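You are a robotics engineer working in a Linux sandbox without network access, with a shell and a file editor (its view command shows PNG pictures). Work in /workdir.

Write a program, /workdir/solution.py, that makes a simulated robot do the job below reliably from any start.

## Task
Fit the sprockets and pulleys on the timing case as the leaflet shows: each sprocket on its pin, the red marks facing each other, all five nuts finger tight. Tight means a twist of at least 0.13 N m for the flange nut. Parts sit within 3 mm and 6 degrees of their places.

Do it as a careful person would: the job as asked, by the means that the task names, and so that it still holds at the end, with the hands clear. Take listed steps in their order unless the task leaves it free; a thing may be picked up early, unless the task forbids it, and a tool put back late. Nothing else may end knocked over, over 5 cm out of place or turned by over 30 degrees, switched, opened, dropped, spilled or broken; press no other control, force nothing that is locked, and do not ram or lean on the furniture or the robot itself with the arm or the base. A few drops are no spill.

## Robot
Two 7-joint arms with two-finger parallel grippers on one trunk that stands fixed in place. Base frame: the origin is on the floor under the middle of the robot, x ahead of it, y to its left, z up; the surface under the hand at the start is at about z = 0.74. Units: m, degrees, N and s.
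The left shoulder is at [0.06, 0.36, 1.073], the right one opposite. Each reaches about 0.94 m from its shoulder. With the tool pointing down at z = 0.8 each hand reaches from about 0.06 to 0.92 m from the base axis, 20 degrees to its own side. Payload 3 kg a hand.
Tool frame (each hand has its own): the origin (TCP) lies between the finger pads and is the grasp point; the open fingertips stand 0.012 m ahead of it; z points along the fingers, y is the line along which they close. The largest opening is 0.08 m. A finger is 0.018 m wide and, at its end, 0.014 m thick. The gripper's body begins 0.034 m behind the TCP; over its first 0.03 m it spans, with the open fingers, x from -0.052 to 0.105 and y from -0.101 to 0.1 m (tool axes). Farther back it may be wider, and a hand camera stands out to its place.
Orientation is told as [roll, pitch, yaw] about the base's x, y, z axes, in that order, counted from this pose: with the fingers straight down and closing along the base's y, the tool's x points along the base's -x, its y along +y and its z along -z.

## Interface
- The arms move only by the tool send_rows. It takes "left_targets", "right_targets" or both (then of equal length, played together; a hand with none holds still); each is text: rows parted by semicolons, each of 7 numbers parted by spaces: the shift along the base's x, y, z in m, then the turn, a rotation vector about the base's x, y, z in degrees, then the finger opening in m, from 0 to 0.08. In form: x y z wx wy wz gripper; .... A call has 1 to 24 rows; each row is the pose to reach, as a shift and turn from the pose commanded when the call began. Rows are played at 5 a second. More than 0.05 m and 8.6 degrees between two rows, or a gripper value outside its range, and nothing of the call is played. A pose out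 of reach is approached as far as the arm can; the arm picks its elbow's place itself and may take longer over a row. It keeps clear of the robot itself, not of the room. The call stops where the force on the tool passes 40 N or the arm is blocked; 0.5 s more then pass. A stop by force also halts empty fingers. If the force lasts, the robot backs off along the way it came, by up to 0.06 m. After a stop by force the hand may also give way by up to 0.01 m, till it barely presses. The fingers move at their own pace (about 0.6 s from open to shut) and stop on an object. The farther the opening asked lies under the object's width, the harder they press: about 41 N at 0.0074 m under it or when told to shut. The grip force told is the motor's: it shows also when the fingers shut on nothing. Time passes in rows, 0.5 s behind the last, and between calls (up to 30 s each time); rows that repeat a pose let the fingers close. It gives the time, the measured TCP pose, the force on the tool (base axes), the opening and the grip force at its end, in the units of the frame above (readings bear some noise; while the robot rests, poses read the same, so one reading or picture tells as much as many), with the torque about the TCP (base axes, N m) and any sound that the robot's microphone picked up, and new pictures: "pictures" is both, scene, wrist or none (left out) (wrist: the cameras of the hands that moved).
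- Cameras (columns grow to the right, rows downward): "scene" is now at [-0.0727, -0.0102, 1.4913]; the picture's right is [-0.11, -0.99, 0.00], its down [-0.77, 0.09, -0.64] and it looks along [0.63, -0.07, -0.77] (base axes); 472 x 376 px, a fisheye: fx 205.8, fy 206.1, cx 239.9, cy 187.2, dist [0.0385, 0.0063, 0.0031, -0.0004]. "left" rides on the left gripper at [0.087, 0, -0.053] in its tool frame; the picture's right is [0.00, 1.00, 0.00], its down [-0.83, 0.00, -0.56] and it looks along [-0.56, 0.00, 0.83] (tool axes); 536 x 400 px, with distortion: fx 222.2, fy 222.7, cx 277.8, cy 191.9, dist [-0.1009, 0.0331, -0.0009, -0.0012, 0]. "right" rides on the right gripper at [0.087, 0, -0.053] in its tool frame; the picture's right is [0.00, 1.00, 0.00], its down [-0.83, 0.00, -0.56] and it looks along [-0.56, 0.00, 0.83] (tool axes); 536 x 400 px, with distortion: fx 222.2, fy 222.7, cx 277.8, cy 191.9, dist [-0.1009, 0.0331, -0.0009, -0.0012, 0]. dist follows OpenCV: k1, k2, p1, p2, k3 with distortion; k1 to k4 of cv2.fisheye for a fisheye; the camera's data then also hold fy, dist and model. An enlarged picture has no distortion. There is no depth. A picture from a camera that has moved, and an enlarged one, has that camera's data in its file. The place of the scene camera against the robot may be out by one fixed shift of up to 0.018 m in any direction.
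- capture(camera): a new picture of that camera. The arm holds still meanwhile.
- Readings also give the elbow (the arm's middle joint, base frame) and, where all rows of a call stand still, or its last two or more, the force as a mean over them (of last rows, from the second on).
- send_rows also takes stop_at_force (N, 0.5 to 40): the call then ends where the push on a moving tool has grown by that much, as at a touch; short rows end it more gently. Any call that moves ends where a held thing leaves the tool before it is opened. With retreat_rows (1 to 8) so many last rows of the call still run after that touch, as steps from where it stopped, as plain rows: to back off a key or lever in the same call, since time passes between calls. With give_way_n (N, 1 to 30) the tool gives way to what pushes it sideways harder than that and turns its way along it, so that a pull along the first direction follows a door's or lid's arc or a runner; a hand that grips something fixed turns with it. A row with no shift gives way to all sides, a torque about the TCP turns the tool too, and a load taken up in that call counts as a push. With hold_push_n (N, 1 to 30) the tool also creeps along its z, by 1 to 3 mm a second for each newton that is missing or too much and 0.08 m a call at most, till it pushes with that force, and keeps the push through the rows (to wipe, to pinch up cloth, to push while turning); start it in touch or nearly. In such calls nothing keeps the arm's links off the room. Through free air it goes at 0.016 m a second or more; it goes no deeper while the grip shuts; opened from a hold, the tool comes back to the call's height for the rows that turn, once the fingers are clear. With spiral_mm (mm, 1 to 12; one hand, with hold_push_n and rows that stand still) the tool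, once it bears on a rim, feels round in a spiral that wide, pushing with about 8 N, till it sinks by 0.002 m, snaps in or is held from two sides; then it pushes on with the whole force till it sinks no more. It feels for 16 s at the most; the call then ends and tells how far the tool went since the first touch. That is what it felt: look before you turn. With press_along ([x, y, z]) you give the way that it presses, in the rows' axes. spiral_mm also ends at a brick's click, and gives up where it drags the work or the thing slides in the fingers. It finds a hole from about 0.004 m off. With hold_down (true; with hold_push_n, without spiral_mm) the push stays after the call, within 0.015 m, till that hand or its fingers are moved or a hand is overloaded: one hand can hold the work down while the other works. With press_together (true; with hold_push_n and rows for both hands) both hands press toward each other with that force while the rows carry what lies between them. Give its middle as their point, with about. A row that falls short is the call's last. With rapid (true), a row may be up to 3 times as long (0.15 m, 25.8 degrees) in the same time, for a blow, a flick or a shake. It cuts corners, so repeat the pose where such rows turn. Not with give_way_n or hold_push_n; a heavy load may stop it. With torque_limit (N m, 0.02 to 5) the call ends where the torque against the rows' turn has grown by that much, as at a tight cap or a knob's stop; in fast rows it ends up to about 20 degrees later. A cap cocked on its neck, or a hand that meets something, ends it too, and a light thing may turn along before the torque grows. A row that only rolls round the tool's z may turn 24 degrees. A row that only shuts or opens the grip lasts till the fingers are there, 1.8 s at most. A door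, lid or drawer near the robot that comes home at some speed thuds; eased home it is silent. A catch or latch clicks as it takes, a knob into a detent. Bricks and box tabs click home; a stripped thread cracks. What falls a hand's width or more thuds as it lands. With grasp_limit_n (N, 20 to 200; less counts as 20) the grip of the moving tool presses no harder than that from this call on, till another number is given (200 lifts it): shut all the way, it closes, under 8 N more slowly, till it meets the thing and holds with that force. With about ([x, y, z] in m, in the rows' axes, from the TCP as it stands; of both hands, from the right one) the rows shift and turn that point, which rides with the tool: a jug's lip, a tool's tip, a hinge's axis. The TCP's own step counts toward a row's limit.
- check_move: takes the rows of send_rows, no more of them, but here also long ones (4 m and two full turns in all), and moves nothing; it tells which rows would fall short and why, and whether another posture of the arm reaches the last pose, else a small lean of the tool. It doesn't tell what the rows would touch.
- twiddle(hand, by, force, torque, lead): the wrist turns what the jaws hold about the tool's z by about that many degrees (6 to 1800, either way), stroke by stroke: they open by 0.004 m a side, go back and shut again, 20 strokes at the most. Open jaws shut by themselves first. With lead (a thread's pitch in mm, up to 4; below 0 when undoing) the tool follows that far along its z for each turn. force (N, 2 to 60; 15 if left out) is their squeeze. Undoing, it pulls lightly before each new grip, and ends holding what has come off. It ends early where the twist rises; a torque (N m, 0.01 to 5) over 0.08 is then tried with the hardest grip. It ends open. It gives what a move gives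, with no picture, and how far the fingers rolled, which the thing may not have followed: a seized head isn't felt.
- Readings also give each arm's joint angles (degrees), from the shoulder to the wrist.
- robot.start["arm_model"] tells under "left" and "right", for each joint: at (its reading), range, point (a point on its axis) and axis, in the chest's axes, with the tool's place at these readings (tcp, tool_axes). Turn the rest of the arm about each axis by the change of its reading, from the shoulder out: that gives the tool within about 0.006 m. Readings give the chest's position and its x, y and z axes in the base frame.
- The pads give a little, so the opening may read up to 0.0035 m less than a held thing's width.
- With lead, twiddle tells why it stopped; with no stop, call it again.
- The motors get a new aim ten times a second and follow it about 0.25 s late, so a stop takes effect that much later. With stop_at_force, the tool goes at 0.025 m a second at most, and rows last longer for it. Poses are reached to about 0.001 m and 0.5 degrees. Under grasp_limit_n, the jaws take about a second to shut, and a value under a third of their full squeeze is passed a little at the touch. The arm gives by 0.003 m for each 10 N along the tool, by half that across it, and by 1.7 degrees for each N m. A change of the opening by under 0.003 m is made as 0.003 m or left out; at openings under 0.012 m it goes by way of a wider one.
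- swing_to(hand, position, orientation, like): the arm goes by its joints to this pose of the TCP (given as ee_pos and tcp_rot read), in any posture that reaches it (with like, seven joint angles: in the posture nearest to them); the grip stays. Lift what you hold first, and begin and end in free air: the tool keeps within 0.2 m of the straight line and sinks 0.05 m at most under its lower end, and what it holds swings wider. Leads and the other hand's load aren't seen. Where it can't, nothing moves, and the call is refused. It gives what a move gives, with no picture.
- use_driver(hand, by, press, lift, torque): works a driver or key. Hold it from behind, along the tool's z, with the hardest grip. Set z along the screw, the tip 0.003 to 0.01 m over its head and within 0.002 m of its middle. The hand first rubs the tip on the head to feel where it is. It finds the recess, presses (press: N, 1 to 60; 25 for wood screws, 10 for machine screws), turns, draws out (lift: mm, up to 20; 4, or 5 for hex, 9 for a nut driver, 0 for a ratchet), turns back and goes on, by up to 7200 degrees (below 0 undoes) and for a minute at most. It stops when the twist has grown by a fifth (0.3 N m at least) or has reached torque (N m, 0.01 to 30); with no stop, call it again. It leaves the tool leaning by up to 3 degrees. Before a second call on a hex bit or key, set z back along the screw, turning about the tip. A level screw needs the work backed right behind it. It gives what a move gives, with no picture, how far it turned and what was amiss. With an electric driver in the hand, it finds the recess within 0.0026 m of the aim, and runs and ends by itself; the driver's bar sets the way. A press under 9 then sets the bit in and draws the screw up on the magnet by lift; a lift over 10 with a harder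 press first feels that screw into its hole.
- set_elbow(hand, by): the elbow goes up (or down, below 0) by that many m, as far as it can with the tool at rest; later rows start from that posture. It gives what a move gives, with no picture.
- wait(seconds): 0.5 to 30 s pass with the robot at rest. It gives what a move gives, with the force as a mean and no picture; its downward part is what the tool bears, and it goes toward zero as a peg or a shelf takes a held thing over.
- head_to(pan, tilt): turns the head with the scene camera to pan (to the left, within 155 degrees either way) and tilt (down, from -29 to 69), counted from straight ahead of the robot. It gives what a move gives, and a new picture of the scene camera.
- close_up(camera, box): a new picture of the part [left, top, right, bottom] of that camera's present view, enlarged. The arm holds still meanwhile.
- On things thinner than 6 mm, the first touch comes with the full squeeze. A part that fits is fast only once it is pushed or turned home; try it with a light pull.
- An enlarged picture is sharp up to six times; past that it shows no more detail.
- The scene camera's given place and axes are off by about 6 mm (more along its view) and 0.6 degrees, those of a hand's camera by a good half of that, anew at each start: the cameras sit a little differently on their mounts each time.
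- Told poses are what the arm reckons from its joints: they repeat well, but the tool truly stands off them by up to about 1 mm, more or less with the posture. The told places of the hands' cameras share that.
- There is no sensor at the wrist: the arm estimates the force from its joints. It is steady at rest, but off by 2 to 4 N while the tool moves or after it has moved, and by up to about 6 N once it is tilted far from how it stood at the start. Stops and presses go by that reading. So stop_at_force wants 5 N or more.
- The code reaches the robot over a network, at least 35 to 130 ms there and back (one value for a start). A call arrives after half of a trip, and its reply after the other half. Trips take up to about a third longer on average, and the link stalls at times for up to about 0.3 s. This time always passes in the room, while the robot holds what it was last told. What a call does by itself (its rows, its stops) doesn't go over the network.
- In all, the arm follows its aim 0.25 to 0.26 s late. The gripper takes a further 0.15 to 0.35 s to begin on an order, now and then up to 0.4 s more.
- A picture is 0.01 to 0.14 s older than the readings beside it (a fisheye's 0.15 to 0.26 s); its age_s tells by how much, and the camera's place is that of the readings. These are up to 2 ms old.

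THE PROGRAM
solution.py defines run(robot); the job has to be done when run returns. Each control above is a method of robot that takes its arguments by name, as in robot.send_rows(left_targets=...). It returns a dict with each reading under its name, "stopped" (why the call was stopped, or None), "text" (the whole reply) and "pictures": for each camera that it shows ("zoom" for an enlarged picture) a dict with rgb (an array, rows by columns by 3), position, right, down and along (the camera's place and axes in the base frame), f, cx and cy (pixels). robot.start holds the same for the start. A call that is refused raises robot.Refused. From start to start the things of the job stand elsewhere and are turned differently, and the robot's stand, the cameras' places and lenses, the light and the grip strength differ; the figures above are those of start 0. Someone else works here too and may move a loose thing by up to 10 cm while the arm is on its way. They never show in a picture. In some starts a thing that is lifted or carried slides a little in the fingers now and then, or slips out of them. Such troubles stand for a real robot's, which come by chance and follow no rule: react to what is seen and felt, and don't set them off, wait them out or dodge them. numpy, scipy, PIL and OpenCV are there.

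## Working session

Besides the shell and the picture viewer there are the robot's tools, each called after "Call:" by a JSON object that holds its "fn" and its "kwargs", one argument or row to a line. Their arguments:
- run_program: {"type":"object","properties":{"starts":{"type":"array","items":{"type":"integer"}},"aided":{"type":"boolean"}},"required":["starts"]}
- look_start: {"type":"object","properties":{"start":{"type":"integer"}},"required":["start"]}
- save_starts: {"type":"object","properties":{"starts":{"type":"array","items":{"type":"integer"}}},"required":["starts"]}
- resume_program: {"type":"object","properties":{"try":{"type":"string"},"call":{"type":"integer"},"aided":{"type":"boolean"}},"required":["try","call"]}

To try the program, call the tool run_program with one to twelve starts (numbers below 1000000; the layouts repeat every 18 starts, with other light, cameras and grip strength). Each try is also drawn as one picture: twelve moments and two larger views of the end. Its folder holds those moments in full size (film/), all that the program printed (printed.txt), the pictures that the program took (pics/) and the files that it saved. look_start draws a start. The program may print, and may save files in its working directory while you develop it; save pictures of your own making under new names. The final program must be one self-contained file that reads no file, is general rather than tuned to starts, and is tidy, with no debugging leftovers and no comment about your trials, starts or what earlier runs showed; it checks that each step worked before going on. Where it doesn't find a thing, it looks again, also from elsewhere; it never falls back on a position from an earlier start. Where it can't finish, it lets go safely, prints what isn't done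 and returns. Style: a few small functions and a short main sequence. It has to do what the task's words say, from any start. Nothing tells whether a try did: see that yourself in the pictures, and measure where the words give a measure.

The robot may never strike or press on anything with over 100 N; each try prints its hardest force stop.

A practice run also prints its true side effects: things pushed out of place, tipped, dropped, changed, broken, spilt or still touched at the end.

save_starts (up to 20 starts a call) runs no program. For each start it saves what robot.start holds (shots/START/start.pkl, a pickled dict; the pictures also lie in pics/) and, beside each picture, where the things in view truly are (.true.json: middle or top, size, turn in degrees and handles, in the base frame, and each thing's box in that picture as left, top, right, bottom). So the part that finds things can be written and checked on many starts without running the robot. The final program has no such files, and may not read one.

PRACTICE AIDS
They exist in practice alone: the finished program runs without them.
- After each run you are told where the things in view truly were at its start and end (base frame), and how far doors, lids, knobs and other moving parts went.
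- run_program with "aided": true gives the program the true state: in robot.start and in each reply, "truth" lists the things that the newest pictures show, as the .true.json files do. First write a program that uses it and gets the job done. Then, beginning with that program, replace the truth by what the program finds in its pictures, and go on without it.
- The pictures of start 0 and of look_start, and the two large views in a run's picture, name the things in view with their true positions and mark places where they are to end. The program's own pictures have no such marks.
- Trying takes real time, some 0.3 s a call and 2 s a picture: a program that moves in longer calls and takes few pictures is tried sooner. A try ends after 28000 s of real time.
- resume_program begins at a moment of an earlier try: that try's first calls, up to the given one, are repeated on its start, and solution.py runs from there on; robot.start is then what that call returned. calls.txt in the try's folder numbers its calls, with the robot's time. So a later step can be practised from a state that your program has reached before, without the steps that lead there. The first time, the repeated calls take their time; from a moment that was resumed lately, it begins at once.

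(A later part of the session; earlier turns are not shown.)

```bash
cd /workdir; ls; ls dev runs | head -100; wc -l dev/main.py; sed -n 1,420p dev/main.py
```

```text
__pycache__
dev
pics
runs
shots
solution.py
start0
dev:
base0.py
base1.py
build.sh
col.py
det.py
det2.py
det3.py
drop.py
ed.py
exp.py
hooks.py
leaf.py
limit.py
m1.py
m2.py
m3.py
m4.py
m5.py
main.py
main_v1.py
main_v2.py
main_v3.py
metro.py
mont.py
mos.py
off1.py
off2.py
off3.py
off4.py
off5.py
ov.py
redo.py
short.py
short0.py
st.py
surv.py
t1.py
t2.py
t3.py
t4.py
t5.py
t6.py
tr.sh
truth.py
upto2.py
vis.py

runs:
002_start1
003_start0
004_start0
005_start0
007_start0
008_start0
009_start0
010_start0
011_start0
011_start1
011_start10
011_start11
011_start2
011_start3
011_start4
011_start5
011_start6
011_start7
011_start8
011_start9
012_start0
013_start0
014_start0
015_start0
016_start1
016_start12
016_start13
016_start14
016_start15
016_start2
016_start3
016_start4
016_start5
017_start3
018_start3
019_start0
020_start1
020_start10
020_start11
020_start12
020_start2
020_start6
021_start6
022_start6
023_start12
023_start18
023_start21
023_start22
023_start23
023_start25
024_start26
1233 dev/main.py
"""Fit the pins, sprockets, washers, guide, pulleys and nuts on the timing case.

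Lengths are in mm and angles in degrees. A pose is [x, y, z, yaw, tilt]: a part's pose is that of
the middle of its underside, a hand's that of its TCP (tilt 0: fingers straight down).
"""
from collections import namedtuple
from contextlib import suppress
from functools import cached_property
from itertools import product
from operator import itemgetter

import cv2
import numpy as np
from scipy.optimize import least_squares
from scipy.spatial.transform import Rotation

# ------------------------------------------------------------------ the parts and their places

# A turned body: profile is [(radius, height), ...]; a hollow one is cut out of those before it.
Solid = namedtuple('Solid', 'profile x y hollow hexagon drawn', defaults=(0, 0, False, False, True))
# The fingers close on this width when the hand is turned against the part by turn, or whole periods more.
Side = namedtuple('Side', 'width turn period', defaults=(0, 10))
# sides, tips: where to grip, and how high the fingertips stand over the underside; the usual ones first.
# key: the solid that shows how the part is turned. look: its rings seen from above, at the height level.
# lie: the pose of its solids against the spot that it stands on.
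Kind = namedtuple('Kind', 'name radius height sides tips solids key level look lie', defaults=[(0, 0, 0, 0, 0)])
Seat = namedtuple('Seat', 'kind where pose entry')
Part = namedtuple('Part', 'kind pose')


def bore(radius, height, chamfer, x=0):
    wide = radius + chamfer
    return Solid([(radius, 0), (radius, height - chamfer), (wide, height)], x, hollow=True)


def disc(radius, bottom, top, chamfer):
    return Solid([(radius, bottom), (radius, top - chamfer), (radius - chamfer, top)])


def pulley(name, colour):
    solids = [disc(28, 1.5, 24.5, 0.6), Solid([(19, 23.3), (19, 24.5)], hollow=True), disc(12, 0, 26, 0.5),
              bore(7.2, 26, 1)]
    look = [(colour, 13, 18, .6), ('round', 11.4, 12.6, .2), ('round', 18.4, 19.6, .2), (colour, 22, 27, -.6)]
    return Kind(name, 28, 26, [Side(56)], (12,), solids, None, 24, look)


PIN = Kind('drive pin', 4, 24, [Side(8)], (13.5, 9), [Solid([(4, 1.5), (4, 22.5), (3, 24)])], None, 9,
           [('speck', 0, 5, 1.3), ('wood', 5, 12, -1.5)])
CAM = Kind('cam sprocket', 52, 30, [Side(46)], (15.5,),
           [Solid([(50, 0), (50, 21.5)], drawn=False), Solid([(45.3, 13), (45.3, 21.5)], hollow=True),
            disc(23, 13, 30, 0.6), bore(7.2, 30, 0.5), bore(4.35, 30, 0, x=16)], -1, 21.5,
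           [('round', 44.7, 45.9, .5), ('edge', 48, 52, .35), ('grey', 0, 45, .2), ('edge', 56, 60, -.3)])
WASHER = Kind('sprocket washer', 18, 5, [Side(36)], (-1,), [disc(18, 0.5, 5, 0.6), bore(5.4, 5, 0.8)], None, 19,
              [('round', 17, 18.5, .6), ('round', 5, 6.5, .25), ('grey', 8, 16, .2), ('edge', 9, 15, -.4),
               ('light', 8, 16, -.2)])
CRANK = Kind('crank sprocket', 26, 26, [Side(52)], (12,),
             [Solid([(24.5, 0), (24.5, 26)], drawn=False), bore(7.2, 26, 0.5), bore(3.3, 26, 0, x=15.5)], -1, 26,
             [('round', 6.6, 7.8, .3), ('edge', 23, 26, .45), ('grey', 9, 22, .2), ('edge', 10, 20, -.3),
              ('light', 0, 6, -.15), ('light', 10, 20, .15)])
GUIDE = Kind('belt guide', 28, 4, [Side(56)], (-1,), [disc(28, 0.5, 4, 0.6), bore(5.4, 4, 0.9)], None, 18,
             [('gold', 8, 26, .6), ('round', 27, 28.5, .4)])
TENSIONER = pulley('tensioner pulley', 'blue')
IDLER = pulley('idler pulley', 'orange')
NUT = Kind('flange nut', 11, 13, [Side(17, 30, 60), Side(17)], (4.5, 7.5),
           [Solid([(11, 0), (11, 2.4)]), Solid([(8, 2.4), (8, 12.6)], hexagon=True), bore(5.2, 12.6, 0.6)], 1, 9,
           [('gold', 6, 10, 1), ('gold', 15, 19, -1)])
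KINDS, DISCS = (CAM, IDLER, TENSIONER, GUIDE, WASHER, CRANK, NUT, PIN), (WASHER, GUIDE)

LYING_PIN, LYING_NUT, UPTURNED_NUT = FALLEN = (
    PIN._replace(radius=12, height=8, sides=[Side(8, 0, 180), Side(24, 90, 180)], tips=(0.8,),
                 solids=[Solid([(3, 0), (4, 1.5), (4, 22.5), (3, 24)])], lie=(-12, 0, 4, 0, 90)),
    NUT._replace(radius=12, height=22, sides=[Side(21, 0, 180)], tips=(2.5,), key=None, lie=(-1, 0, 11.2, 0, 106)),
    NUT._replace(sides=[Side(22)], tips=(3,), lie=(0, 0, 12.6, 0, 180)))

# The case's frame: on the table between the two cam studs, with y pointing away from the crank.
PLATE, RIM, HUB, REST = 16, 20, 28, 14
Stud = namedtuple('Stud', 'name x y hub shank tip rim')
FAR, NEAR, CRANK_STUD, TENSIONER_STUD, IDLER_STUD = STUDS = (
    Stud('far cam', 57, 0, 24, 55, 73, 60), Stud('near cam', -57, 0, 24, 55, 73, 60),
    Stud('crank', 0, -225, 22, 51, 68, 42), Stud('tensioner', -66, -117, 14, 51, 64, 38),
    Stud('idler', 66, -130, 14, 51, 64, 38))
BOLTS = ((0, 74), (0, -282), (126, -81), (-128, -81))
CASE = [solid._replace(x=s.x, y=s.y) for s in STUDS for solid in (
    disc(s.hub, PLATE, HUB, 0.6),
    Solid([(7, HUB), (7, s.shank), (4.9, s.shank + 3), (4.9, s.tip - 1.8), (4, s.tip)]))]
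CASE += [Solid([(4.15, PLATE), (4.15, HUB - 0.6), (4.75, HUB)], x, hollow=True) for x in (41, -41)]


def on_stud(kind, stud, height, yaw=0):
    return Seat(kind, stud.name, (stud.x, stud.y, height, yaw, 0), stud.tip)


SEATS = (Seat(PIN, FAR.name, (41, 0, PLATE, 0, 0), HUB), Seat(PIN, NEAR.name, (-41, 0, PLATE, 180, 0), HUB),
         on_stud(CAM, FAR, HUB, 180), on_stud(CAM, NEAR, HUB, 0),
         on_stud(WASHER, FAR, 58), on_stud(WASHER, NEAR, 58),
         on_stud(CRANK, CRANK_STUD, HUB, -90), on_stud(GUIDE, CRANK_STUD, 54),
         on_stud(TENSIONER, TENSIONER_STUD, HUB), on_stud(IDLER, IDLER_STUD, HUB),
         on_stud(NUT, FAR, 63), on_stud(NUT, NEAR, 63), on_stud(NUT, CRANK_STUD, 58),
         on_stud(NUT, TENSIONER_STUD, 54), on_stud(NUT, IDLER_STUD, 54))

TABLE = 740                  # rough height of the table; the cameras measure it
TRAVEL, OVERVIEW = 865, 1090  # heights of the TCP that clear the studs, and everything
TALL, LEAFLET_LEAN = 275, 0.26
PITCH, TWIST = 1.5, 0.3      # the nuts' thread, and the torque in N m that they get


class Trouble(Exception):
    """A step did not go as planned."""


class OutOfReach(Trouble):
    """An arm fell short of a pose."""


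# ------------------------------------------------------------------ geometry

FINGERS_DOWN, NOTHING = np.diag([-1., 1, -1, 1]), np.zeros((0, 3))


def rigid(rotation, position):
    matrix = np.eye(4)
    matrix[:3, :3], matrix[:3, 3] = rotation, position
    return matrix


def frame(pose):
    return rigid(Rotation.from_euler('ZY', pose[3:5], degrees=True).as_matrix(), pose[:3])


def tool_frame(pose):
    return frame(pose) @ FINGERS_DOWN


def apply(matrix, points):
    return np.asarray(points, float) @ matrix[:3, :3].T + matrix[:3, 3]


def chain(pose, local):
    """The pose that is given as local in the level frame of pose."""
    return np.r_[apply(frame([*pose[:4], 0]), local[:3]), pose[3] + local[3], local[4]]


def at_height(pose, z):
    return np.r_[pose[:2], z, pose[3:]]


def wrap(angle):
    return (angle + 180) % 360 - 180


def steps(start, goal, stride):
    """Poses along the straight way from start to goal, at most stride and 7.5 degrees apart."""
    way = goal - start
    count = int(max(np.linalg.norm(way[:3]) / stride, np.hypot(*way[3:]) / 7.5)) + 1
    return [*np.linspace(start, goal, count + 1)[1:]]


def circle(x, y, radius, z, spacing=3):
    a = np.linspace(0, 2 * np.pi, max(8, int(6.3 * radius / spacing)), endpoint=False)
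    return np.c_[x + radius * np.cos(a), y + radius * np.sin(a), np.full(len(a), z)]


def border(corners, spacing):
    """Points along a closed polygon."""
    return np.vstack([np.linspace(a, b, int(np.linalg.norm(b - a) / spacing) + 1, endpoint=False)
                      for a, b in zip(corners, np.roll(corners, -1, 0))])


def level(points, z):
    return np.c_[points, np.full(len(points), z)]


def hull(points):
    return cv2.convexHull(np.float32(points[:, :2]))[:, 0]


def depth_in(polygon, point):
    return cv2.pointPolygonTest(polygon, (float(point[0]), float(point[1])), True)


def spread(points, count):
    """The first few of the points that lie well apart from each other."""
    chosen = []
    for point in points:
        if len(chosen) < count and all(np.hypot(*(point - other)[:2]) > 80 for other in chosen):
            chosen.append(point)
    return chosen


def swell(solid, angle):
    """How much farther than its profile a solid reaches in that direction."""
    return 1 / np.cos((angle + np.pi / 6) % (np.pi / 3) - np.pi / 6) if solid.hexagon else np.ones_like(angle)


def inside(solids, points):
    within = np.zeros(points.shape[:-1], bool)
    for s in solids:
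        radii, heights = np.transpose(s.profile)
        x, y, z, skin = points[..., 0] - s.x, points[..., 1] - s.y, points[..., 2], -0.1 if s.hollow else 0.1
        here = np.hypot(x, y) < np.interp(z, heights, radii) * swell(s, np.arctan2(y, x)) - 2 * skin
        here &= (z > heights[0] + skin) & (z < heights[-1] - skin)
        within = within & ~here if s.hollow else within | here
    return within


def outline(solids, eye):
    """Points and tangents along those edges of the solids that can be seen from eye."""
    lines = []
    for s in (s for s in solids if s.drawn):
        for radius, z in s.profile:
            a = np.linspace(0, 2 * np.pi, 6 * max(4, int(radius / 2)) + 1)
            r = radius * swell(s, a)
            lines.append(np.c_[s.x + r * np.cos(a), s.y + r * np.sin(a), np.full(len(a), z)])
        for (r0, z0), (r1, z1) in zip(s.profile, s.profile[1:]):
            if r0 == r1 and not s.hollow and not s.hexagon:
                bearing, away = np.arctan2(eye[1] - s.y, eye[0] - s.x), np.hypot(eye[1] - s.y, eye[0] - s.x)
                for a in bearing + np.arccos(min(1, r0 / away)) * np.array([-1, 1]):
                    x, y = s.x + r0 * np.cos(a), s.y + r0 * np.sin(a)
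                    lines.append(np.linspace((x, y, z0), (x, y, z1), int(z1 - z0) + 1))
    points = np.vstack([(line[1:] + line[:-1]) / 2 for line in lines])
    tangents = np.vstack([np.diff(line, axis=0) for line in lines])
    rays = (eye - points) / np.linalg.norm(eye - points, axis=1, keepdims=True)
    seen = ~inside(solids, points[:, None] + rays[:, None] * np.geomspace(0.3, 60, 30)[:, None]).any(1)
    return points[seen], tangents[seen]


# ------------------------------------------------------------------ pictures

CELL = 1.25                  # side of a pixel in the maps of the table
MAP_X, MAP_Y = np.arange(240, 1010, CELL), np.arange(-740, 700, CELL)


def ramp(value, zero, one):
    return np.clip((value - zero) / (one - zero), 0, 1).astype(np.float32)


def gradient(image, blur):
    image = cv2.GaussianBlur(16 * np.sqrt(image + 4), (0, 0), blur)
    return (cv2.Sobel(image, -1, 1, 0) + 1j * cv2.Sobel(image, -1, 0, 1)) / 8


def edge_field(slope):
    """Complex: the size (0 to 1) tells how clear an edge is, the angle is twice that of its normal."""
    energy = (slope * slope).mean(2)
    return (energy / (np.abs(energy) + 6)).astype(np.complex64)


def tint(image):
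    """Redness, blueness and brightness, as logarithms."""
    red, green, blue = cv2.split(np.log(cv2.GaussianBlur(image, (0, 0), 0.8) + 6))
    return np.dstack([red - green, blue - green, green])


def ring_mean(layer, inner, outer):
    """The mean over a ring about each cell of a map; of an edge field, how well it runs along the ring."""
    n = int(outer / CELL) + 1
    y, x = np.mgrid[-n:n + 1, -n:n + 1] * CELL
    ring = ramp(np.hypot(x, y) - inner, -.6, .6) * ramp(outer - np.hypot(x, y), -.6, .6)
    ring, twice = ring / ring.sum(), 2 * np.arctan2(y, x)
    if np.iscomplexobj(layer):
        return cv2.filter2D(layer.real, -1, ring * np.cos(twice)) + cv2.filter2D(layer.imag, -1, ring * np.sin(twice))
    return cv2.filter2D(layer, -1, ring)


def specks(light):
    """How much darker each cell is than the darkest 40 mm line through it."""
    lines = []
    for angle in np.radians(range(0, 180, 12)):
        x, y = np.round(16 * np.array([np.cos(angle), np.sin(angle)])).astype(int).tolist()
        stroke = cv2.line(np.zeros((33, 33), np.uint8), (16 - x, 16 - y), (16 + x, 16 + y), 1)
        lines.append(cv2.morphologyEx(light, cv2.MORPH_CLOSE, stroke))
    return np.min(lines, 0) - light


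def map_points(cells):
    """Base x and y of map cells that are given as (column, row)."""
    return np.reshape(cells, (-1, 2))[:, ::-1] * CELL + (MAP_X[0], MAP_Y[0])


def map_cells(points):
    return np.int32(np.round((points[..., :2] - (MAP_X[0], MAP_Y[0])) / CELL))[..., ::-1]


def peaks(score, floor):
    rows, columns = np.nonzero((score >= cv2.dilate(score, np.ones((15, 15), np.uint8))) & (score > floor))
    return sorted(zip(score[rows, columns], map(tuple, map_points(np.c_[columns, rows]))), reverse=True)


def told_camera(picture):
    axes = np.transpose([picture[axis] for axis in ('right', 'down', 'along')])
    return rigid(axes, 1000 * np.array(picture['position']))


class View:
    """An enlarged picture from a hand's camera, with the tool's place when it was taken."""

    def __init__(self, hand, picture):
        self.hand = hand
        self.image = np.asarray(picture['rgb'], np.float32)
        self.lens = np.array([[picture['f'], 0, picture['cx']], [0, picture['f'], picture['cy']], [0, 0, 1]])
        self.tool = told_camera(picture) @ np.linalg.inv(hand.told_mount)

    @property
    def camera(self):
        return self.tool @ self.hand.mount

    @cached_property
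    def slope(self):
        return gradient(self.image, 1)

    @cached_property
    def edges(self):
        field = edge_field(self.slope)
        return cv2.GaussianBlur(field.real, (0, 0), 1.2) + 1j * cv2.GaussianBlur(field.imag, (0, 0), 1.2)

    def pixels(self, model, points):
        """Where points show, for a model whose frame is given in the camera's."""
        rays = apply(model, points) @ self.lens.T
        return rays[:, :2] / np.maximum(rays[:, 2:], 1)

    def trace(self, solids, model):
        """A model's edge points within the picture, their pixels and their normals there."""
        points, tangents = outline(solids, np.linalg.inv(model)[:3, 3])
        at = self.pixels(model, points)
        along = self.pixels(model, points + 0.01 * tangents) - at
        normals = along[:, ::-1] * (-1, 1) / (np.linalg.norm(along, axis=1, keepdims=True) + 1e-12)
        shown = np.all((at > 3) & (at < np.subtract(self.image.shape[1::-1], 4)), axis=1)
        return points[shown], at[shown], normals[shown]

    def agreement(self, at, normals):
        """How well edges at these pixels (the last axis but one) match the picture's."""
        at = np.clip(np.round(at).astype(int), 0, np.subtract(self.image.shape[1::-1], 1))
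        return (self.edges[at[..., 1], at[..., 0]] * (normals[:, 0] - 1j * normals[:, 1]) ** 2).real.sum(-1)

    def match(self, solids, model, window, search):
        """Pair a model's edge points with the picture's edges, after a search that many mm across and up."""
        points, at, normals = self.trace(solids, model)
        if len(points) < 10:
            return points, at, normals, np.zeros(len(points))
        if search.any():
            spans = np.int32(search * self.lens[0, 0] / np.linalg.norm(apply(model, points.mean(0))) / 2)
            shifts = 2 * np.array(list(product(*(range(-span, span + 1) for span in spans))))
            telling = normals ** 2 @ (search > 0) > 0.25
            at = at + shifts[self.agreement(at[telling] + shifts[:, None], normals[telling]).argmax()]
        steps = np.arange(-window, window + 0.01, 0.25)
        across = np.float32(at[:, None] + normals[:, None] * steps[:, None])
        x, y = (cv2.remap(part.astype(np.float32), across[..., 0], across[..., 1], cv2.INTER_CUBIC)
                for part in (self.slope.real, self.slope.imag))
        nx, ny = normals.T[..., None, None]
        step = np.linalg.norm(x * nx + y * ny, axis=2) - np.linalg.norm(x * ny - y * nx, axis=2)
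        crest = np.zeros_like(step)
        crest[:, 1:-1] = np.maximum(step[:, 1:-1], 0) * (step[:, 1:-1] >= np.maximum(step[:, 2:], step[:, :-2]))
        best = (np.sqrt(crest) * np.exp(-(steps / window) ** 2)).argmax(1)
        strength = crest[np.arange(len(best)), best]
        return points, at + normals * steps[best, None], normals, (strength > 2.5) * np.sqrt(strength / (strength + 8))

    def from_above(self, z=TABLE):
        """The picture as a map of the plane at height z, and which cells of it are seen."""
        model = np.linalg.inv(self.camera) @ np.c_[[0, CELL, 0, 0], [CELL, 0, 0, 0], [MAP_X[0], MAP_Y[0], z, 1]]
        image, seen = (cv2.warpPerspective(layer, self.lens @ model[:3], (len(MAP_Y), len(MAP_X)),
                                           flags=cv2.INTER_LINEAR | cv2.WARP_INVERSE_MAP, borderMode=edge)
                       for layer, edge in ((self.image, cv2.BORDER_REPLICATE),
                                           (np.ones_like(self.image[..., 0]), cv2.BORDER_CONSTANT)))
        return image, seen > 0.99


class Chart:
    """A view laid flat on the table, as maps of edges and of colours; these are counted from the table's."""

    def __init__(self, view):
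        image, self.seen = view.from_above()
        self.eye = view.camera[:3, 3]
        red, blue, light = cv2.split(tint(image) - view.hand.table_tint)
        field = edge_field(gradient(image, 0.7))
        layers = dict(
            seen=np.float32(1), round=field, edge=np.abs(field), light=light, pale=light + 3 * red, speck=specks(light),
            gold=ramp(blue, -.3, -.5) * ramp(red, .6, .5), blue=ramp(blue, .18, .35), orange=ramp(red, .38, .55),
            wood=ramp(red, .18, .25), table=ramp(red, .14, .08) * ramp(abs(blue), .16, .1) * ramp(light, -1.1, -.8),
            grey=ramp(red, .02, .08) * ramp(red, .3, .22) * ramp(blue, -.03, .02) * ramp(blue, .25, .18))
        self.layers = {name: layer * self.seen for name, layer in layers.items()}

    def scale(self, z):
        """How much a plane at height z is enlarged about the spot under the camera."""
        return (self.eye[2] - TABLE) / (self.eye[2] - z)

    def ring(self, name, inner, outer, z):
        return ring_mean(self.layers[name], inner * self.scale(z), outer * self.scale(z))

    def lifted(self, xy, z):
        """The point at height z that shows at xy."""
        return self.eye + (np.r_[xy, TABLE] - self.eye) / self.scale(z)


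def align(views, solids, place, guess, doubt, search=(0, 0)):
    """Adjust guess until the solids' edges lie on those in the views.

    place(values, view) gives the model's frame in the camera's; doubt tells how far off each value
    may be (0: not at all). Returns the values and the share of the edges that were found.
    """
    guess, doubt = np.array(guess, float), np.array(doubt, float)
    values, free = guess.copy(), doubt > 0

    def misfit(trial):
        values[free] = trial
        gaps = np.concatenate([((view.pixels(place(values, view), points) - found) * normals).sum(1) * weight
                               for view, (points, found, normals, weight) in zip(views, pairs)])
        bounded = window / 3 * np.arctan(3 * gaps / window)
        return np.r_[bounded * np.sqrt(60 * len(views) / (len(gaps) + 1)), (values - guess)[free] / doubt[free]]

    for window, shift in ((6, 1), (5, 0.3), (3, 0), (2, 0), (1.5, 0)):
        pairs = [view.match(solids, place(values, view), window, shift * np.array(search)) for view in views]
        values[free] = least_squares(misfit, values[free], max_nfev=15).x
    found = np.concatenate([weight for *_, weight in pairs]) > 0
    return values, found.sum() / max(len(found), 20)


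def recognise(views, guess, doubt, search):
    """Align a part that is near guess, whichever way its key is turned. Returns the share, and the part.

    The yaw of a leaning part is the way it leans, so its key is left out.
```

```bash
cd /workdir; sed -n 420,860p dev/main.py
```

```text
    The yaw of a leaning part is the way it leans, so its key is left out.
    """
    kind, pose = guess
    key = None if kind.key is None else kind.solids[kind.key]
    plain = [s for s in kind.solids if s is not key]

    def place(values, view):
        return np.linalg.inv(view.camera) @ frame(values) @ frame(kind.lie)

    if key is None or pose[4]:
        pose, share = align(views, plain, place, pose, doubt, search)
    else:
        pose, _ = align(views, plain, place, pose, np.multiply(doubt, (1, 1, 1, 0, 1)), search)
        pose = max((pose + (0, 0, 0, turn, 0) for turn in range(0, 60 if key.hexagon else 360, 3)),
                   key=lambda p: sum(view.agreement(*view.trace([key], place(p, view))[1:]) for view in views))
        pose, share = align(views, kind.solids, place, pose, doubt)
    return share, Part(kind, pose)


def best_fit(views, guesses, doubt, search):
    """The best of the guesses once aligned, and its share. A middling one is tried again from close by."""
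    share, part = max((recognise(views, guess, doubt, search) for guess in guesses), key=itemgetter(0))
    for nudge in np.random.default_rng(0).normal(0, 0.25, (16, 5)) * doubt:
        if 0.3 < share < 0.6:
            retry = recognise(views, part._replace(pose=part.pose + nudge), doubt, (0, 0))
            share, part = max((share, part), retry, key=itemgetter(0))
    return share, part


def leanings(parts):
    """The ways in which these parts may be propped up at one edge."""
    return [Part(kind, pose + (0, 0, kind.radius * abs(np.sin(np.radians(lean))), turn, lean))
            for kind, pose in parts for lean in (-36, -22, -10, 10, 22, 36)
            for turn in ((0,) if kind in (LYING_PIN, LYING_NUT) else range(0, 180, 45))]


def in_hand(grasp, view):
    return np.linalg.inv(grasp_frame(grasp) @ view.hand.mount)


# A grasp is the hand's pose against a part: [ahead, aside, up] in the hand's heading, then its turn and tilt.

def holding(pose, grasp):
    """The pose of a hand that has this grasp of a part at pose; it leans with the part as far as it can."""
    position = apply(frame(pose) @ frame([0, 0, 0, grasp[3], 0]), grasp[:3])
    return np.r_[position, pose[3] + grasp[3], grasp[4] + pose[4] * np.cos(np.radians(grasp[3]))]


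def grasp_frame(grasp):
    return tool_frame(holding(np.zeros(5), grasp))


def finger_grasp(tips, tilt, offset, aside=0):
    """The grasp with the lowest corner of the fingers tips over the underside, and well on the part's axis."""
    sin, cos = np.sin(np.radians(tilt)), np.cos(np.radians(tilt))
    inset = min(9, 1 + 2 * cos / (abs(sin) + 1e-9))
    ahead = 12 * sin - np.sign(tilt) * (9 * cos - inset) + offset
    return np.array([ahead, aside, tips + 12 * cos + 9 * abs(sin), 0, tilt])


# ------------------------------------------------------------------ the hands

UPPER_ARM, FOREARM, WRIST_OFFSET, WRIST = 327, 393, 88, 207


def hand_boxes(opening):
    """The hand as boxes in the tool's frame, for y > 0: least and greatest x, y and z. Fingers first."""
    y = opening / 2
    return np.array([(-9, 9, y, y + 14.5, -5, 12), (-9.5, 9.5, y + 2, y + 21, -13, -5),
                     (-10.5, 10.5, y + 6, y + 27, -34, -13), (-26, 26, 0, 103, -130, -34),
                     (-52, -26, 0, 19, -82, -44), (78, 98, 0, 20, -66, -48), (26, 112, 0, 20, -95, -64),
                     (-75, 50, 0, 75, -280, -112)], float)


def clearance(pose, opening, obstacles):
    """The least distance, up to 20 mm, from a hand at pose to the obstacles' points."""
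    near = obstacles[np.hypot(*(obstacles[:, :2] - pose[:2]).T) < 140 + 4 * abs(pose[4])]
    points, boxes = apply(np.linalg.inv(tool_frame(pose)), near)[:, None], hand_boxes(opening)
    points[..., 1] = abs(points[..., 1])
    gaps = np.maximum(np.maximum(boxes[:, ::2] - points, points - boxes[:, 1::2]), 0)
    return np.sqrt((gaps ** 2).sum(2).min(initial=400))


def lowest_point(pose):
    """The height of the lowest corner of the hand, leaving out the fingers."""
    corners = [(x, 0, box[5]) for box in hand_boxes(0)[3:] for x in box[:2]]
    return apply(tool_frame(pose), corners)[:, 2].min()


class Hand:
    """One arm with its gripper and camera."""

    def __init__(self, robot, side):
        self.robot, self.side = robot, side
        model, self.picture = robot.start['arm_model'][side], robot.start['pictures'][side]
        self.shoulder = 1000 * np.add(robot.start['chest position'], model['point'][0])
        self.wrist_sense = np.sign(model['axis'][6][2])
        self.wrist_range = np.sort(self.wrist_sense * np.array(model['range'][6]))
        self.read(robot.start)
        self.aim, self.jaws = self.tool, 80
        self.mount = self.told_mount = np.linalg.inv(self.tool) @ told_camera(self.picture)
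        self.table_tint = self.case = self.load = None

    def read(self, reply):
        position, angles = 1000 * np.array(reply[self.side + '_ee_pos']), reply[self.side + '_tcp_rot']
        self.tool = rigid(Rotation.from_euler('xyz', angles, degrees=True).as_matrix(), position) @ FINGERS_DOWN
        wound = self.bearing(position) + self.wrist_sense * reply[self.side + '_joint angles'][6]
        self.pose = np.r_[position, wound + wrap(angles[2] - wound), angles[1]]
        self.opening, self.force = 1000 * reply[self.side + '_opening'], np.linalg.norm(reply[self.side + '_force'])
        self.twist = reply[self.side + '_torque'][2]
        return reply['stopped']

    def fingertips(self):
        return apply(self.tool, [(0, sign * (self.opening / 2 + 7), 12) for sign in (-1, 1)])

    def bearing(self, position):
        return np.degrees(np.arctan2(position[1] - self.shoulder[1], position[0] - self.shoulder[0]))

    def slack(self, pose):
        """How far inside the arm's reach a pose is; below 0 where the arm or the wrist can't take it."""
        tool = tool_frame(pose)
        inward = apply(np.linalg.inv(tool), self.shoulder)[:2]
        arm = apply(tool, np.r_[WRIST_OFFSET * inward / np.linalg.norm(inward), -WRIST]) - self.shoulder
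        span, out = np.linalg.norm(arm), np.hypot(*arm[:2])
        cosine = (FOREARM ** 2 + span ** 2 - UPPER_ARM ** 2) / (2 * FOREARM * span)
        forearm = np.arctan2(-arm[2], out) + np.arccos(min(cosine, 1))
        bend = np.degrees(np.arctan2(-tool[2, 2], tool[:2, 2] @ arm[:2] / out) - forearm)
        least, most = self.wrist_range + self.bearing(pose)
        return UPPER_ARM + FOREARM - 3 - span if bend > -13 and least + 20 < pose[3] < most - 20 else -1

    def play(self, poses, **options):
        """Send the hand through these poses. Returns why it stopped early, if it did."""
        frames = [tool_frame(pose) for pose in poses]
        rows = [np.r_[(f[:3, 3] - self.aim[:3, 3]) / 1000,
                      Rotation.from_matrix(f[:3, :3] @ self.aim[:3, :3].T).as_rotvec(degrees=True), self.jaws / 1000]
                for f in frames]
        text = '; '.join(' '.join(f'{value:.5f}' for value in row) for row in rows)
        stopped = self.read(self.robot.send_rows(**{self.side + '_targets': text}, **options))
        lost_track = stopped or np.linalg.norm(self.pose[:3] - poses[-1][:3]) >= 3 or 'hold_push_n' in options
        self.aim = self.tool if lost_track else frames[-1]
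        return stopped

    def move(self, goal, stride=40, rest=0, **options):
        """Go straight to goal and rest there for some rows. Returns why it stopped early, if it did."""
        poses = steps(self.pose, goal, stride) + [goal] * rest
        for first in range(0, len(poses), 22):
            stopped = self.play(poses[first:first + 22], **options)
            if stopped:
                return stopped
        return None

    def go(self, goal, **options):
        """A move through free air, which has to arrive."""
        for _ in range(3):
            stopped = self.move(goal, **options)
            if stopped or self.force > 14:
                raise Trouble(f'the {self.side} hand was stopped: {stopped or "it bears on something"}')
            if np.linalg.norm(self.pose[:3] - goal[:3]) < 3:
                return
        raise OutOfReach(f'the {self.side} hand does not reach')

    def settle(self, goal):
        """Go to goal, and trim away what the hand stays off it."""
        for _ in range(3):
            self.go(goal, rest=3)
            error = self.pose - goal
            self.aim = rigid(self.aim[:3, :3], (self.aim[:3, 3] + self.pose[:3]) / 2)
            if abs(error[3:]).max() > 0.6:
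                self.aim[:3, :3] = self.tool[:3, :3]
            elif np.hypot(*error[:2]) < 0.5:
                break

    def swing(self, goal):
        """Go to goal by the joints, into a posture like that at the start."""
        self.read(self.robot.swing_to(hand=self.side, position=list(goal[:3] / 1000), orientation=[0, goal[4], goal[3]],
                                      like=list(self.robot.start[self.side + '_joint angles'])))
        self.aim = self.tool

    def set_jaws(self, opening):
        self.jaws, row = opening, f'0 0 0 0 0 0 {opening / 1000:.4f}'
        return self.read(self.robot.send_rows(**{self.side + '_targets': f'{row}; {row}'}))

    def twiddle(self):
        """Turn a nut on by up to three turns. Returns why it stopped early, if it did."""
        stopped = self.read(self.robot.twiddle(hand=self.side, by=1080, force=45, torque=TWIST, lead=PITCH))
        self.aim, self.jaws = self.tool, self.opening
        return stopped

    def look(self, point=None, radius=0):
        """A picture of what lies within radius of point; without one, of all that the fingers leave free."""
        box = np.array([114, 0, 442, 245])
        if point is not None:
            x, y, z = apply(np.linalg.inv(self.tool @ self.mount), point)
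            scale = self.picture['f'] / max(z, 30)
            shrink = 1 + self.picture['dist'][0] * min((x * x + y * y) / z ** 2, 1)
            size = np.array(self.picture['rgb'].shape[1::-1])
            half = np.minimum(np.array([1.34, 1]) * max(radius * scale, 40), size / 2)
            middle = (self.picture['cx'], self.picture['cy']) + np.array([x, y]) * scale * shrink
            middle = np.clip(middle, half, size - half)
            box = np.r_[middle - half, middle + half]
        reply = self.robot.close_up(camera=self.side, box=[int(edge) for edge in box])
        return View(self, reply['pictures']['zoom'])


# ------------------------------------------------------------------ what stands on the table

def find_case(views):
    """The case's rough pose, from the rings of its five hubs."""
    fields = [edge_field(gradient(image, 0.7)) * seen for image, seen in (v.from_above(TABLE + HUB) for v in views)]
    rings = {s.hub: np.max([ring_mean(field, s.hub - 1, s.hub + .3) for field in fields], 0) for s in STUDS}
    anchors = peaks(rings[FAR.hub], 0.1)[:12]
    rings = {hub: cv2.dilate(ring, np.ones((7, 7), np.uint8)) for hub, ring in rings.items()}

    def score(pose):
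        cells = map_cells(apply(frame(pose), [(s.x, s.y, 0) for s in STUDS]))
        cells = np.clip(cells, 0, (len(MAP_Y) - 1, len(MAP_X) - 1))
        return np.mean([rings[s.hub][row, column] for s, (column, row) in zip(STUDS, cells)])

    poses = [chain([*xy, TABLE, yaw], (-FAR.x, -FAR.y, 0, 0, 0)) for _, xy in anchors for yaw in range(-180, 180)]
    best = max(poses, key=score, default=None)
    return best if best is not None and score(best) > 0.6 else None


def regions(mask, least_area):
    """The convex outlines of a map's larger patches."""
    mask = cv2.morphologyEx(np.uint8(mask), cv2.MORPH_CLOSE, np.ones((5, 5), np.uint8))
    outlines = [hull(map_points(c)) for c in cv2.findContours(mask, cv2.RETR_EXTERNAL, cv2.CHAIN_APPROX_SIMPLE)[0]]
    return [polygon for polygon in outlines if cv2.contourArea(polygon) > least_area]


def footprint(polygon):
    """The rectangle that a thing covers whose straight front edge is that of the polygon."""
    points = level(border(polygon, 4), 0)
    turns = [frame([0, 0, 0, yaw, 0]) for yaw in np.arange(-20, 20, 0.25)]
    depths = [(points @ turn[:3, :3])[:, 0] for turn in turns]
    turn = turns[np.argmax([np.exp((depth.min() - depth) / 4).sum() for depth in depths])]
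    depth, across, _ = (points @ turn[:3, :3]).T
    front, across = depth.min(), across[depth < depth.min() + 60]
    return hull(apply(turn, list(product((front, front + 200), (across.min(), across.max()), (0,)))))


def column_points(x, y, radius, top):
    rings = [circle(x, y, r, top) for r in np.arange(radius, 0, -8)]
    return np.vstack(rings + [circle(x, y, radius, top - 8)])


RIM_POINTS = np.vstack([circle(s.x, s.y, s.rim, 0, spacing=8) for s in STUDS])


class Bench:
    """What is known of the case, the loose parts and the other things on the table."""

    def __init__(self):
        self.case, self.fitted, self.loose = None, [], []
        self.misses, self.fumbles = [], NOTHING  # parts that were not where they seemed, and where fingers failed
        self.top, self.tall, self.wood, self.walls = None, [], NOTHING, NOTHING

    @property
    def rim(self):
        return hull(apply(frame(self.case), RIM_POINTS))

    def floor(self, point):
        return self.case[2] + PLATE * (depth_in(self.rim, point) > 0)

    def columns(self, without=None):
        """All round things, as (x, y, radius, top)."""
        fixed = [(s.x, s.y, radius, top) for s in STUDS for radius, top in ((s.hub, HUB), (7, s.shank), (5, s.tip))]
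        fixed += [(x, y, radius, top) for x, y in BOLTS for radius, top in ((13, 7), (9, 14))]
        fixed = np.array(fixed, float)
        fixed[:, (0, 1, 3)] = apply(frame(self.case), fixed[:, (0, 1, 3)])
        columns = list(fixed)
        fitted = [Part(seat.kind, chain(self.case, seat.pose)) for seat in self.fitted]
        for kind, pose in fitted + [part for part in self.loose if part is not without]:
            tiers = ((52, 21.5), (23, 30)) if kind is CAM else ((kind.radius, kind.height),)
            columns += [(*pose[:2], radius, pose[2] + top) for radius, top in tiers]
        return columns

    def obstacles(self, without=None):
        """Points on everything that the hand must not touch, apart from the part without and its rest."""
        rim, wood = self.rim, self.wood
        if without is not None and without.kind in DISCS and without.pose[2] > self.case[2] + 4:
            wood = wood[np.hypot(*(wood[:, :2] - without.pose[:2]).T) > 65]
        plate = [(x, y, self.case[2] + PLATE) for x, y in product(*map(np.arange, rim.min(0), rim.max(0), (12, 12)))
                 if depth_in(rim, (x, y)) > 0]
        return np.vstack([self.walls, self.fumbles, wood, plate, level(border(rim, 3), self.case[2] + RIM)]
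                         + [column_points(*column) for column in self.columns(without)])

    def map_furniture(self, charts):
        """Find the table top, the pale leaflet, the orange can and the low wooden rests."""
        seen = np.any([chart.seen for chart in charts], 0)
        table, pale, orange, wood = (np.min([np.where(c.seen, c.layers[name], 9) for c in charts], 0) * seen
                                     for name in ('table', 'pale', 'orange', 'wood'))
        self.top = max(regions(cv2.erode(table, np.ones((5, 5))) > 0.5, 0), key=cv2.contourArea)
        pale *= cv2.fillConvexPoly(np.zeros_like(pale), map_cells(self.top), 1)
        cv2.fillConvexPoly(pale, map_cells(self.rim), 0)
        cv2.polylines(pale, [map_cells(self.rim)], True, 0, 40)
        leaflets = [footprint(polygon) for polygon in sorted(regions(pale > 0.3, 16000), key=cv2.contourArea)[-1:]]
        cans = [hull(np.vstack([polygon, polygon + (80, 0)])) for polygon in regions(orange > 0.5, 2500)]
        self.tall = leaflets + cans
        self.walls = np.vstack([NOTHING] + [
            level(border(polygon, 8) + (lean * height, 0), self.case[2] + height)
            for polygons, lean in ((leaflets, LEAFLET_LEAN), (cans, 0))
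            for polygon, height in product(polygons, range(0, TALL + 1, 11))])
        self.wood = np.vstack([NOTHING] + [level(border(polygon, 3), self.case[2] + 16)
                                           for polygon in regions(wood > 0.5, 1500) if cv2.contourArea(polygon) < 16000])

    def sightings(self, chart, kind):
        """(score, point, eye) wherever a chart shows something like this kind of part."""
        z, reach = self.case[2] + kind.level, max(kind.radius + 3, 10)
        cv2.fillConvexPoly(chart.layers['table'], map_cells(self.rim), 1)
        score = sum(weight * chart.ring(name, inner, outer, z) for name, inner, outer, weight in kind.look)
        score *= ramp(chart.ring('table', reach + 2, reach + 16, z), .05, .25)
        score *= ramp(chart.ring('seen', 0, reach, z), .85, 1)
        for value, xy in peaks(score, 0.4):
            point = chart.lifted(xy, self.floor(chart.lifted(xy, z + PLATE)) + kind.level)
            misses = sum(k is kind and np.hypot(*(pose[:2] - point[:2])) < 12 for k, pose in self.misses)
            yield value - 0.25 * misses, point, chart.eye

    def doubt(self, point, eye):
        """How much speaks against a sighting: it is off the table, on a known thing or in its shadow."""
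        x, y, radius, top = np.transpose(self.columns())
        sight = point + np.linspace(-0.03, 0.25, 60)[:, None, None] * (eye - point)
        gap = (np.hypot(sight[..., 0] - x, sight[..., 1] - y) - radius)[sight[..., 2] < top].min(initial=99)
        barred = gap < 1 or depth_in(self.top, point) < 8 or any(depth_in(p, point) > -3 for p in self.tall)
        return 9 if barred else 0.45 * ramp(gap, 12, 6)

    def find_parts(self, charts):
        """Take the best sightings of each kind, as many as are still to be fitted; large parts first."""
        self.loose = []
        for kind in KINDS:
            wanted = sum(seat.kind is kind and seat not in self.fitted for seat in SEATS)
            sightings = [s for chart in charts for s in self.sightings(chart, kind)] if wanted else []
            for _ in range(wanted):
                rated = [(value - self.doubt(point, eye), tuple(point)) for value, point, eye in sightings
                         if all(np.hypot(*(point - p.pose[:3])[:2]) > 16 for p in self.loose)]
                value, point = max(rated, default=(0, None))
                if value > 0.35:
                    self.loose.append(Part(kind, np.r_[point[:2], self.heights(kind, point)[0], 0, 0]))

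    def heights(self, kind, point):
        """The heights at which a loose part may lie there, the likelier first."""
        depth = depth_in(self.rim, point)
        ups = [PLATE] * (depth > 0) + [REST] * (depth <= 0 and kind in DISCS) + [0] * (depth < 15)
        return self.case[2] + np.array(ups + [PLATE] * (-15 < depth <= 0))

    def postures(self, part):
        """The ways in which a part that was sighted there may stand or lie."""
        return [Part(kind, np.r_[part.pose[:2], z, yaw, 0])
                for kind in KINDS + FALLEN if kind.name == part.kind.name for z in self.heights(kind, part.pose)
                for yaw in range(0, 180 if kind is LYING_PIN else 360 if kind is LYING_NUT else 1, 30)]

    def free_spots(self):
        """A few clear places on the table; first those that both arms reach with ease."""
        obstacles = self.obstacles()
        rated = [(min(np.hypot(*(obstacles[:, :2] - (x, y)).T).min(), depth_in(self.top, (x, y)), 110)
                  - 0.06 * abs(y) - 0.06 * abs(x - 480), x, y)
                 for x, y in product(range(390, 640, 20), range(-400, 401, 20))]
        return spread([np.array([x, y, self.case[2], 0, 0]) for _, x, y in sorted(rated, reverse=True)], 4)

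    def ways_out(self, part):
        """Poses a little way from a part, first those with the most room. A lying pin goes along its axis."""
        obstacles = self.obstacles(part)
        obstacles = obstacles[obstacles[:, 2] > self.floor(part.pose) + 2]
        turns = range(0, 360, 180 if part.kind is LYING_PIN else 45)
        goals = [chain(part.pose, (25 * np.cos(a), 25 * np.sin(a), 0, 0, 0)) for a in np.radians(turns)]
        return sorted(goals, key=lambda goal: -np.hypot(*(obstacles - goal[:3]).T[:2]).min())[:3]

    def hidden(self, part, eye, obstacles):
        """How much of a part's height the obstacles hide from eye."""
        x, y, z = eye - part.pose[:3]
        toward = frame([*part.pose[:3], np.degrees(np.arctan2(y, x)), 0])
        along, aside, up = (apply(np.linalg.inv(toward), obstacles) - (part.kind.radius, 0, 0)).T
        between = (along > 0) & (along < np.hypot(x, y)) & (abs(aside) < part.kind.radius + 3)
        return (up - along * z / np.hypot(x, y))[between].max(initial=0)

    def route(self, hand, goal):
        """Waypoints to goal that keep within the arm's reach, and go round the front of the tall things."""
        start, front = hand.pose, self.walls[:, 0].min(initial=750) - 150
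        room = min(clearance(start, 80, self.walls), clearance(goal, 80, self.walls), 12) - 1

        def faults(stops):
            poses = [pose for a, b in zip([start] + stops, stops + [goal]) for pose in steps(a, b, 25)]
            return sum((hand.slack(pose) < 0) + 5 * (clearance(pose, 80, self.walls) < room) for pose in poses)

        routes = ([], [np.r_[start[:3], goal[3:]]], [np.r_[goal[:3], start[3:]]],
                  [np.r_[min(pose[0], front), pose[1:4], 0] for pose in (start, goal)])
        return min(routes, key=faults) if faults([]) else []

    def viewpoints(self, hand, part, yaw):
        """Poses, well apart, from which a hand's camera sees a part; near that yaw if it can be."""
        obstacles, height, rated = self.obstacles(part), TRAVEL - part.pose[2], []
        for turn, tilt in product(range(-180, 181, 30), (0, -20, -35)):
            pose = chain(np.r_[part.pose[:3], yaw + turn], (height * np.tan(np.radians(tilt)), 0, height, 0, tilt))
            if hand.slack(pose) > 0 and clearance(pose, 80, self.walls) > 12:
                eye = (tool_frame(pose) @ hand.mount)[:3, 3]
                rated.append((self.hidden(part, eye, obstacles) + abs(turn) / 30 + abs(tilt) / 5, *eye[:2], *pose))
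        return [row[2:] for row in spread(np.array(sorted(rated)).reshape(-1, 8)[:, 1:], 3)]


# ------------------------------------------------------------------ choosing a grasp

# take and put are the grasps at the start and at the end; the fingers open by spare beyond the side's width.
Grip = namedtuple('Grip', 'side spare take put')
# seat is None where the part only goes to a better place on the table.
Plan = namedtuple('Plan', 'hand part grip goal seat')
TURNS = np.arange(-540, 541, 10)
# Stances of the hand, as (tilt, offset, aside). Where it stands aside, one finger sweeps the part to the other.
OFFSETS = (0, 4, -4, 6.5, -6.5)
AWKWARD = [*product((0,), OFFSETS), *product((-12, -22, -30, 22, 35, 46), (0,)), (-30, -4), (-36, -4)]
CRAMPED = list(product((-4, -32, -36), (4, -4), (0, 27, -27)))


def carrying_grips(kind, all_tips, stances):
    """Grips that keep the part level. A disc is let fall the last bit, to keep the hand off the table."""
    grips = []
    for side, spare, tips, stance in product(kind.sides, (5,) if kind is GUIDE else (9, 4), all_tips, stances):
        fall = (5 if stance[0] >= -30 else 10) * (kind in DISCS)
        grips.append(Grip(side, spare, finger_grasp(tips, *stance), finger_grasp(tips + fall, *stance[:2])))
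    return grips


def tipping_grips(kind):
    """Grips that take a fallen part with the hand leaning one way and set it down leaning the other."""
    grips = []
    for start, end in ((-31, 53), (50, -34)) if kind is LYING_PIN else ((-31, 45), (45, -31)):
        take = finger_grasp(kind.tips[0], start, 4.5 * np.sign(start) * (kind is LYING_PIN))
        middle = apply(frame([0, 0, 0, 0, end - start]), (0, 0, kind.height / 2) - take[:3])
        put = np.r_[-middle[:2], max(kind.radius - middle[2], finger_grasp(0.5, end, 0)[2]), 0, end]
        side = Side(kind.sides[0].width, 180 * (start < 0), 360) if kind is LYING_NUT else kind.sides[0]
        grips.append(Grip(side, 7, take, put))
    return grips


def dragging_grips(kind):
    """Shut fingertips on the top of a part."""
    grasps = [finger_grasp(kind.height, 0, offset) for offset in OFFSETS]
    return [Grip(Side(0), 0, grasp, grasp) for grasp in grasps]


def merits(hand, pose, grasp, side, spare, obstacles, floor):
    """How good each of the TURNS of a grasp is for a part at pose."""
```

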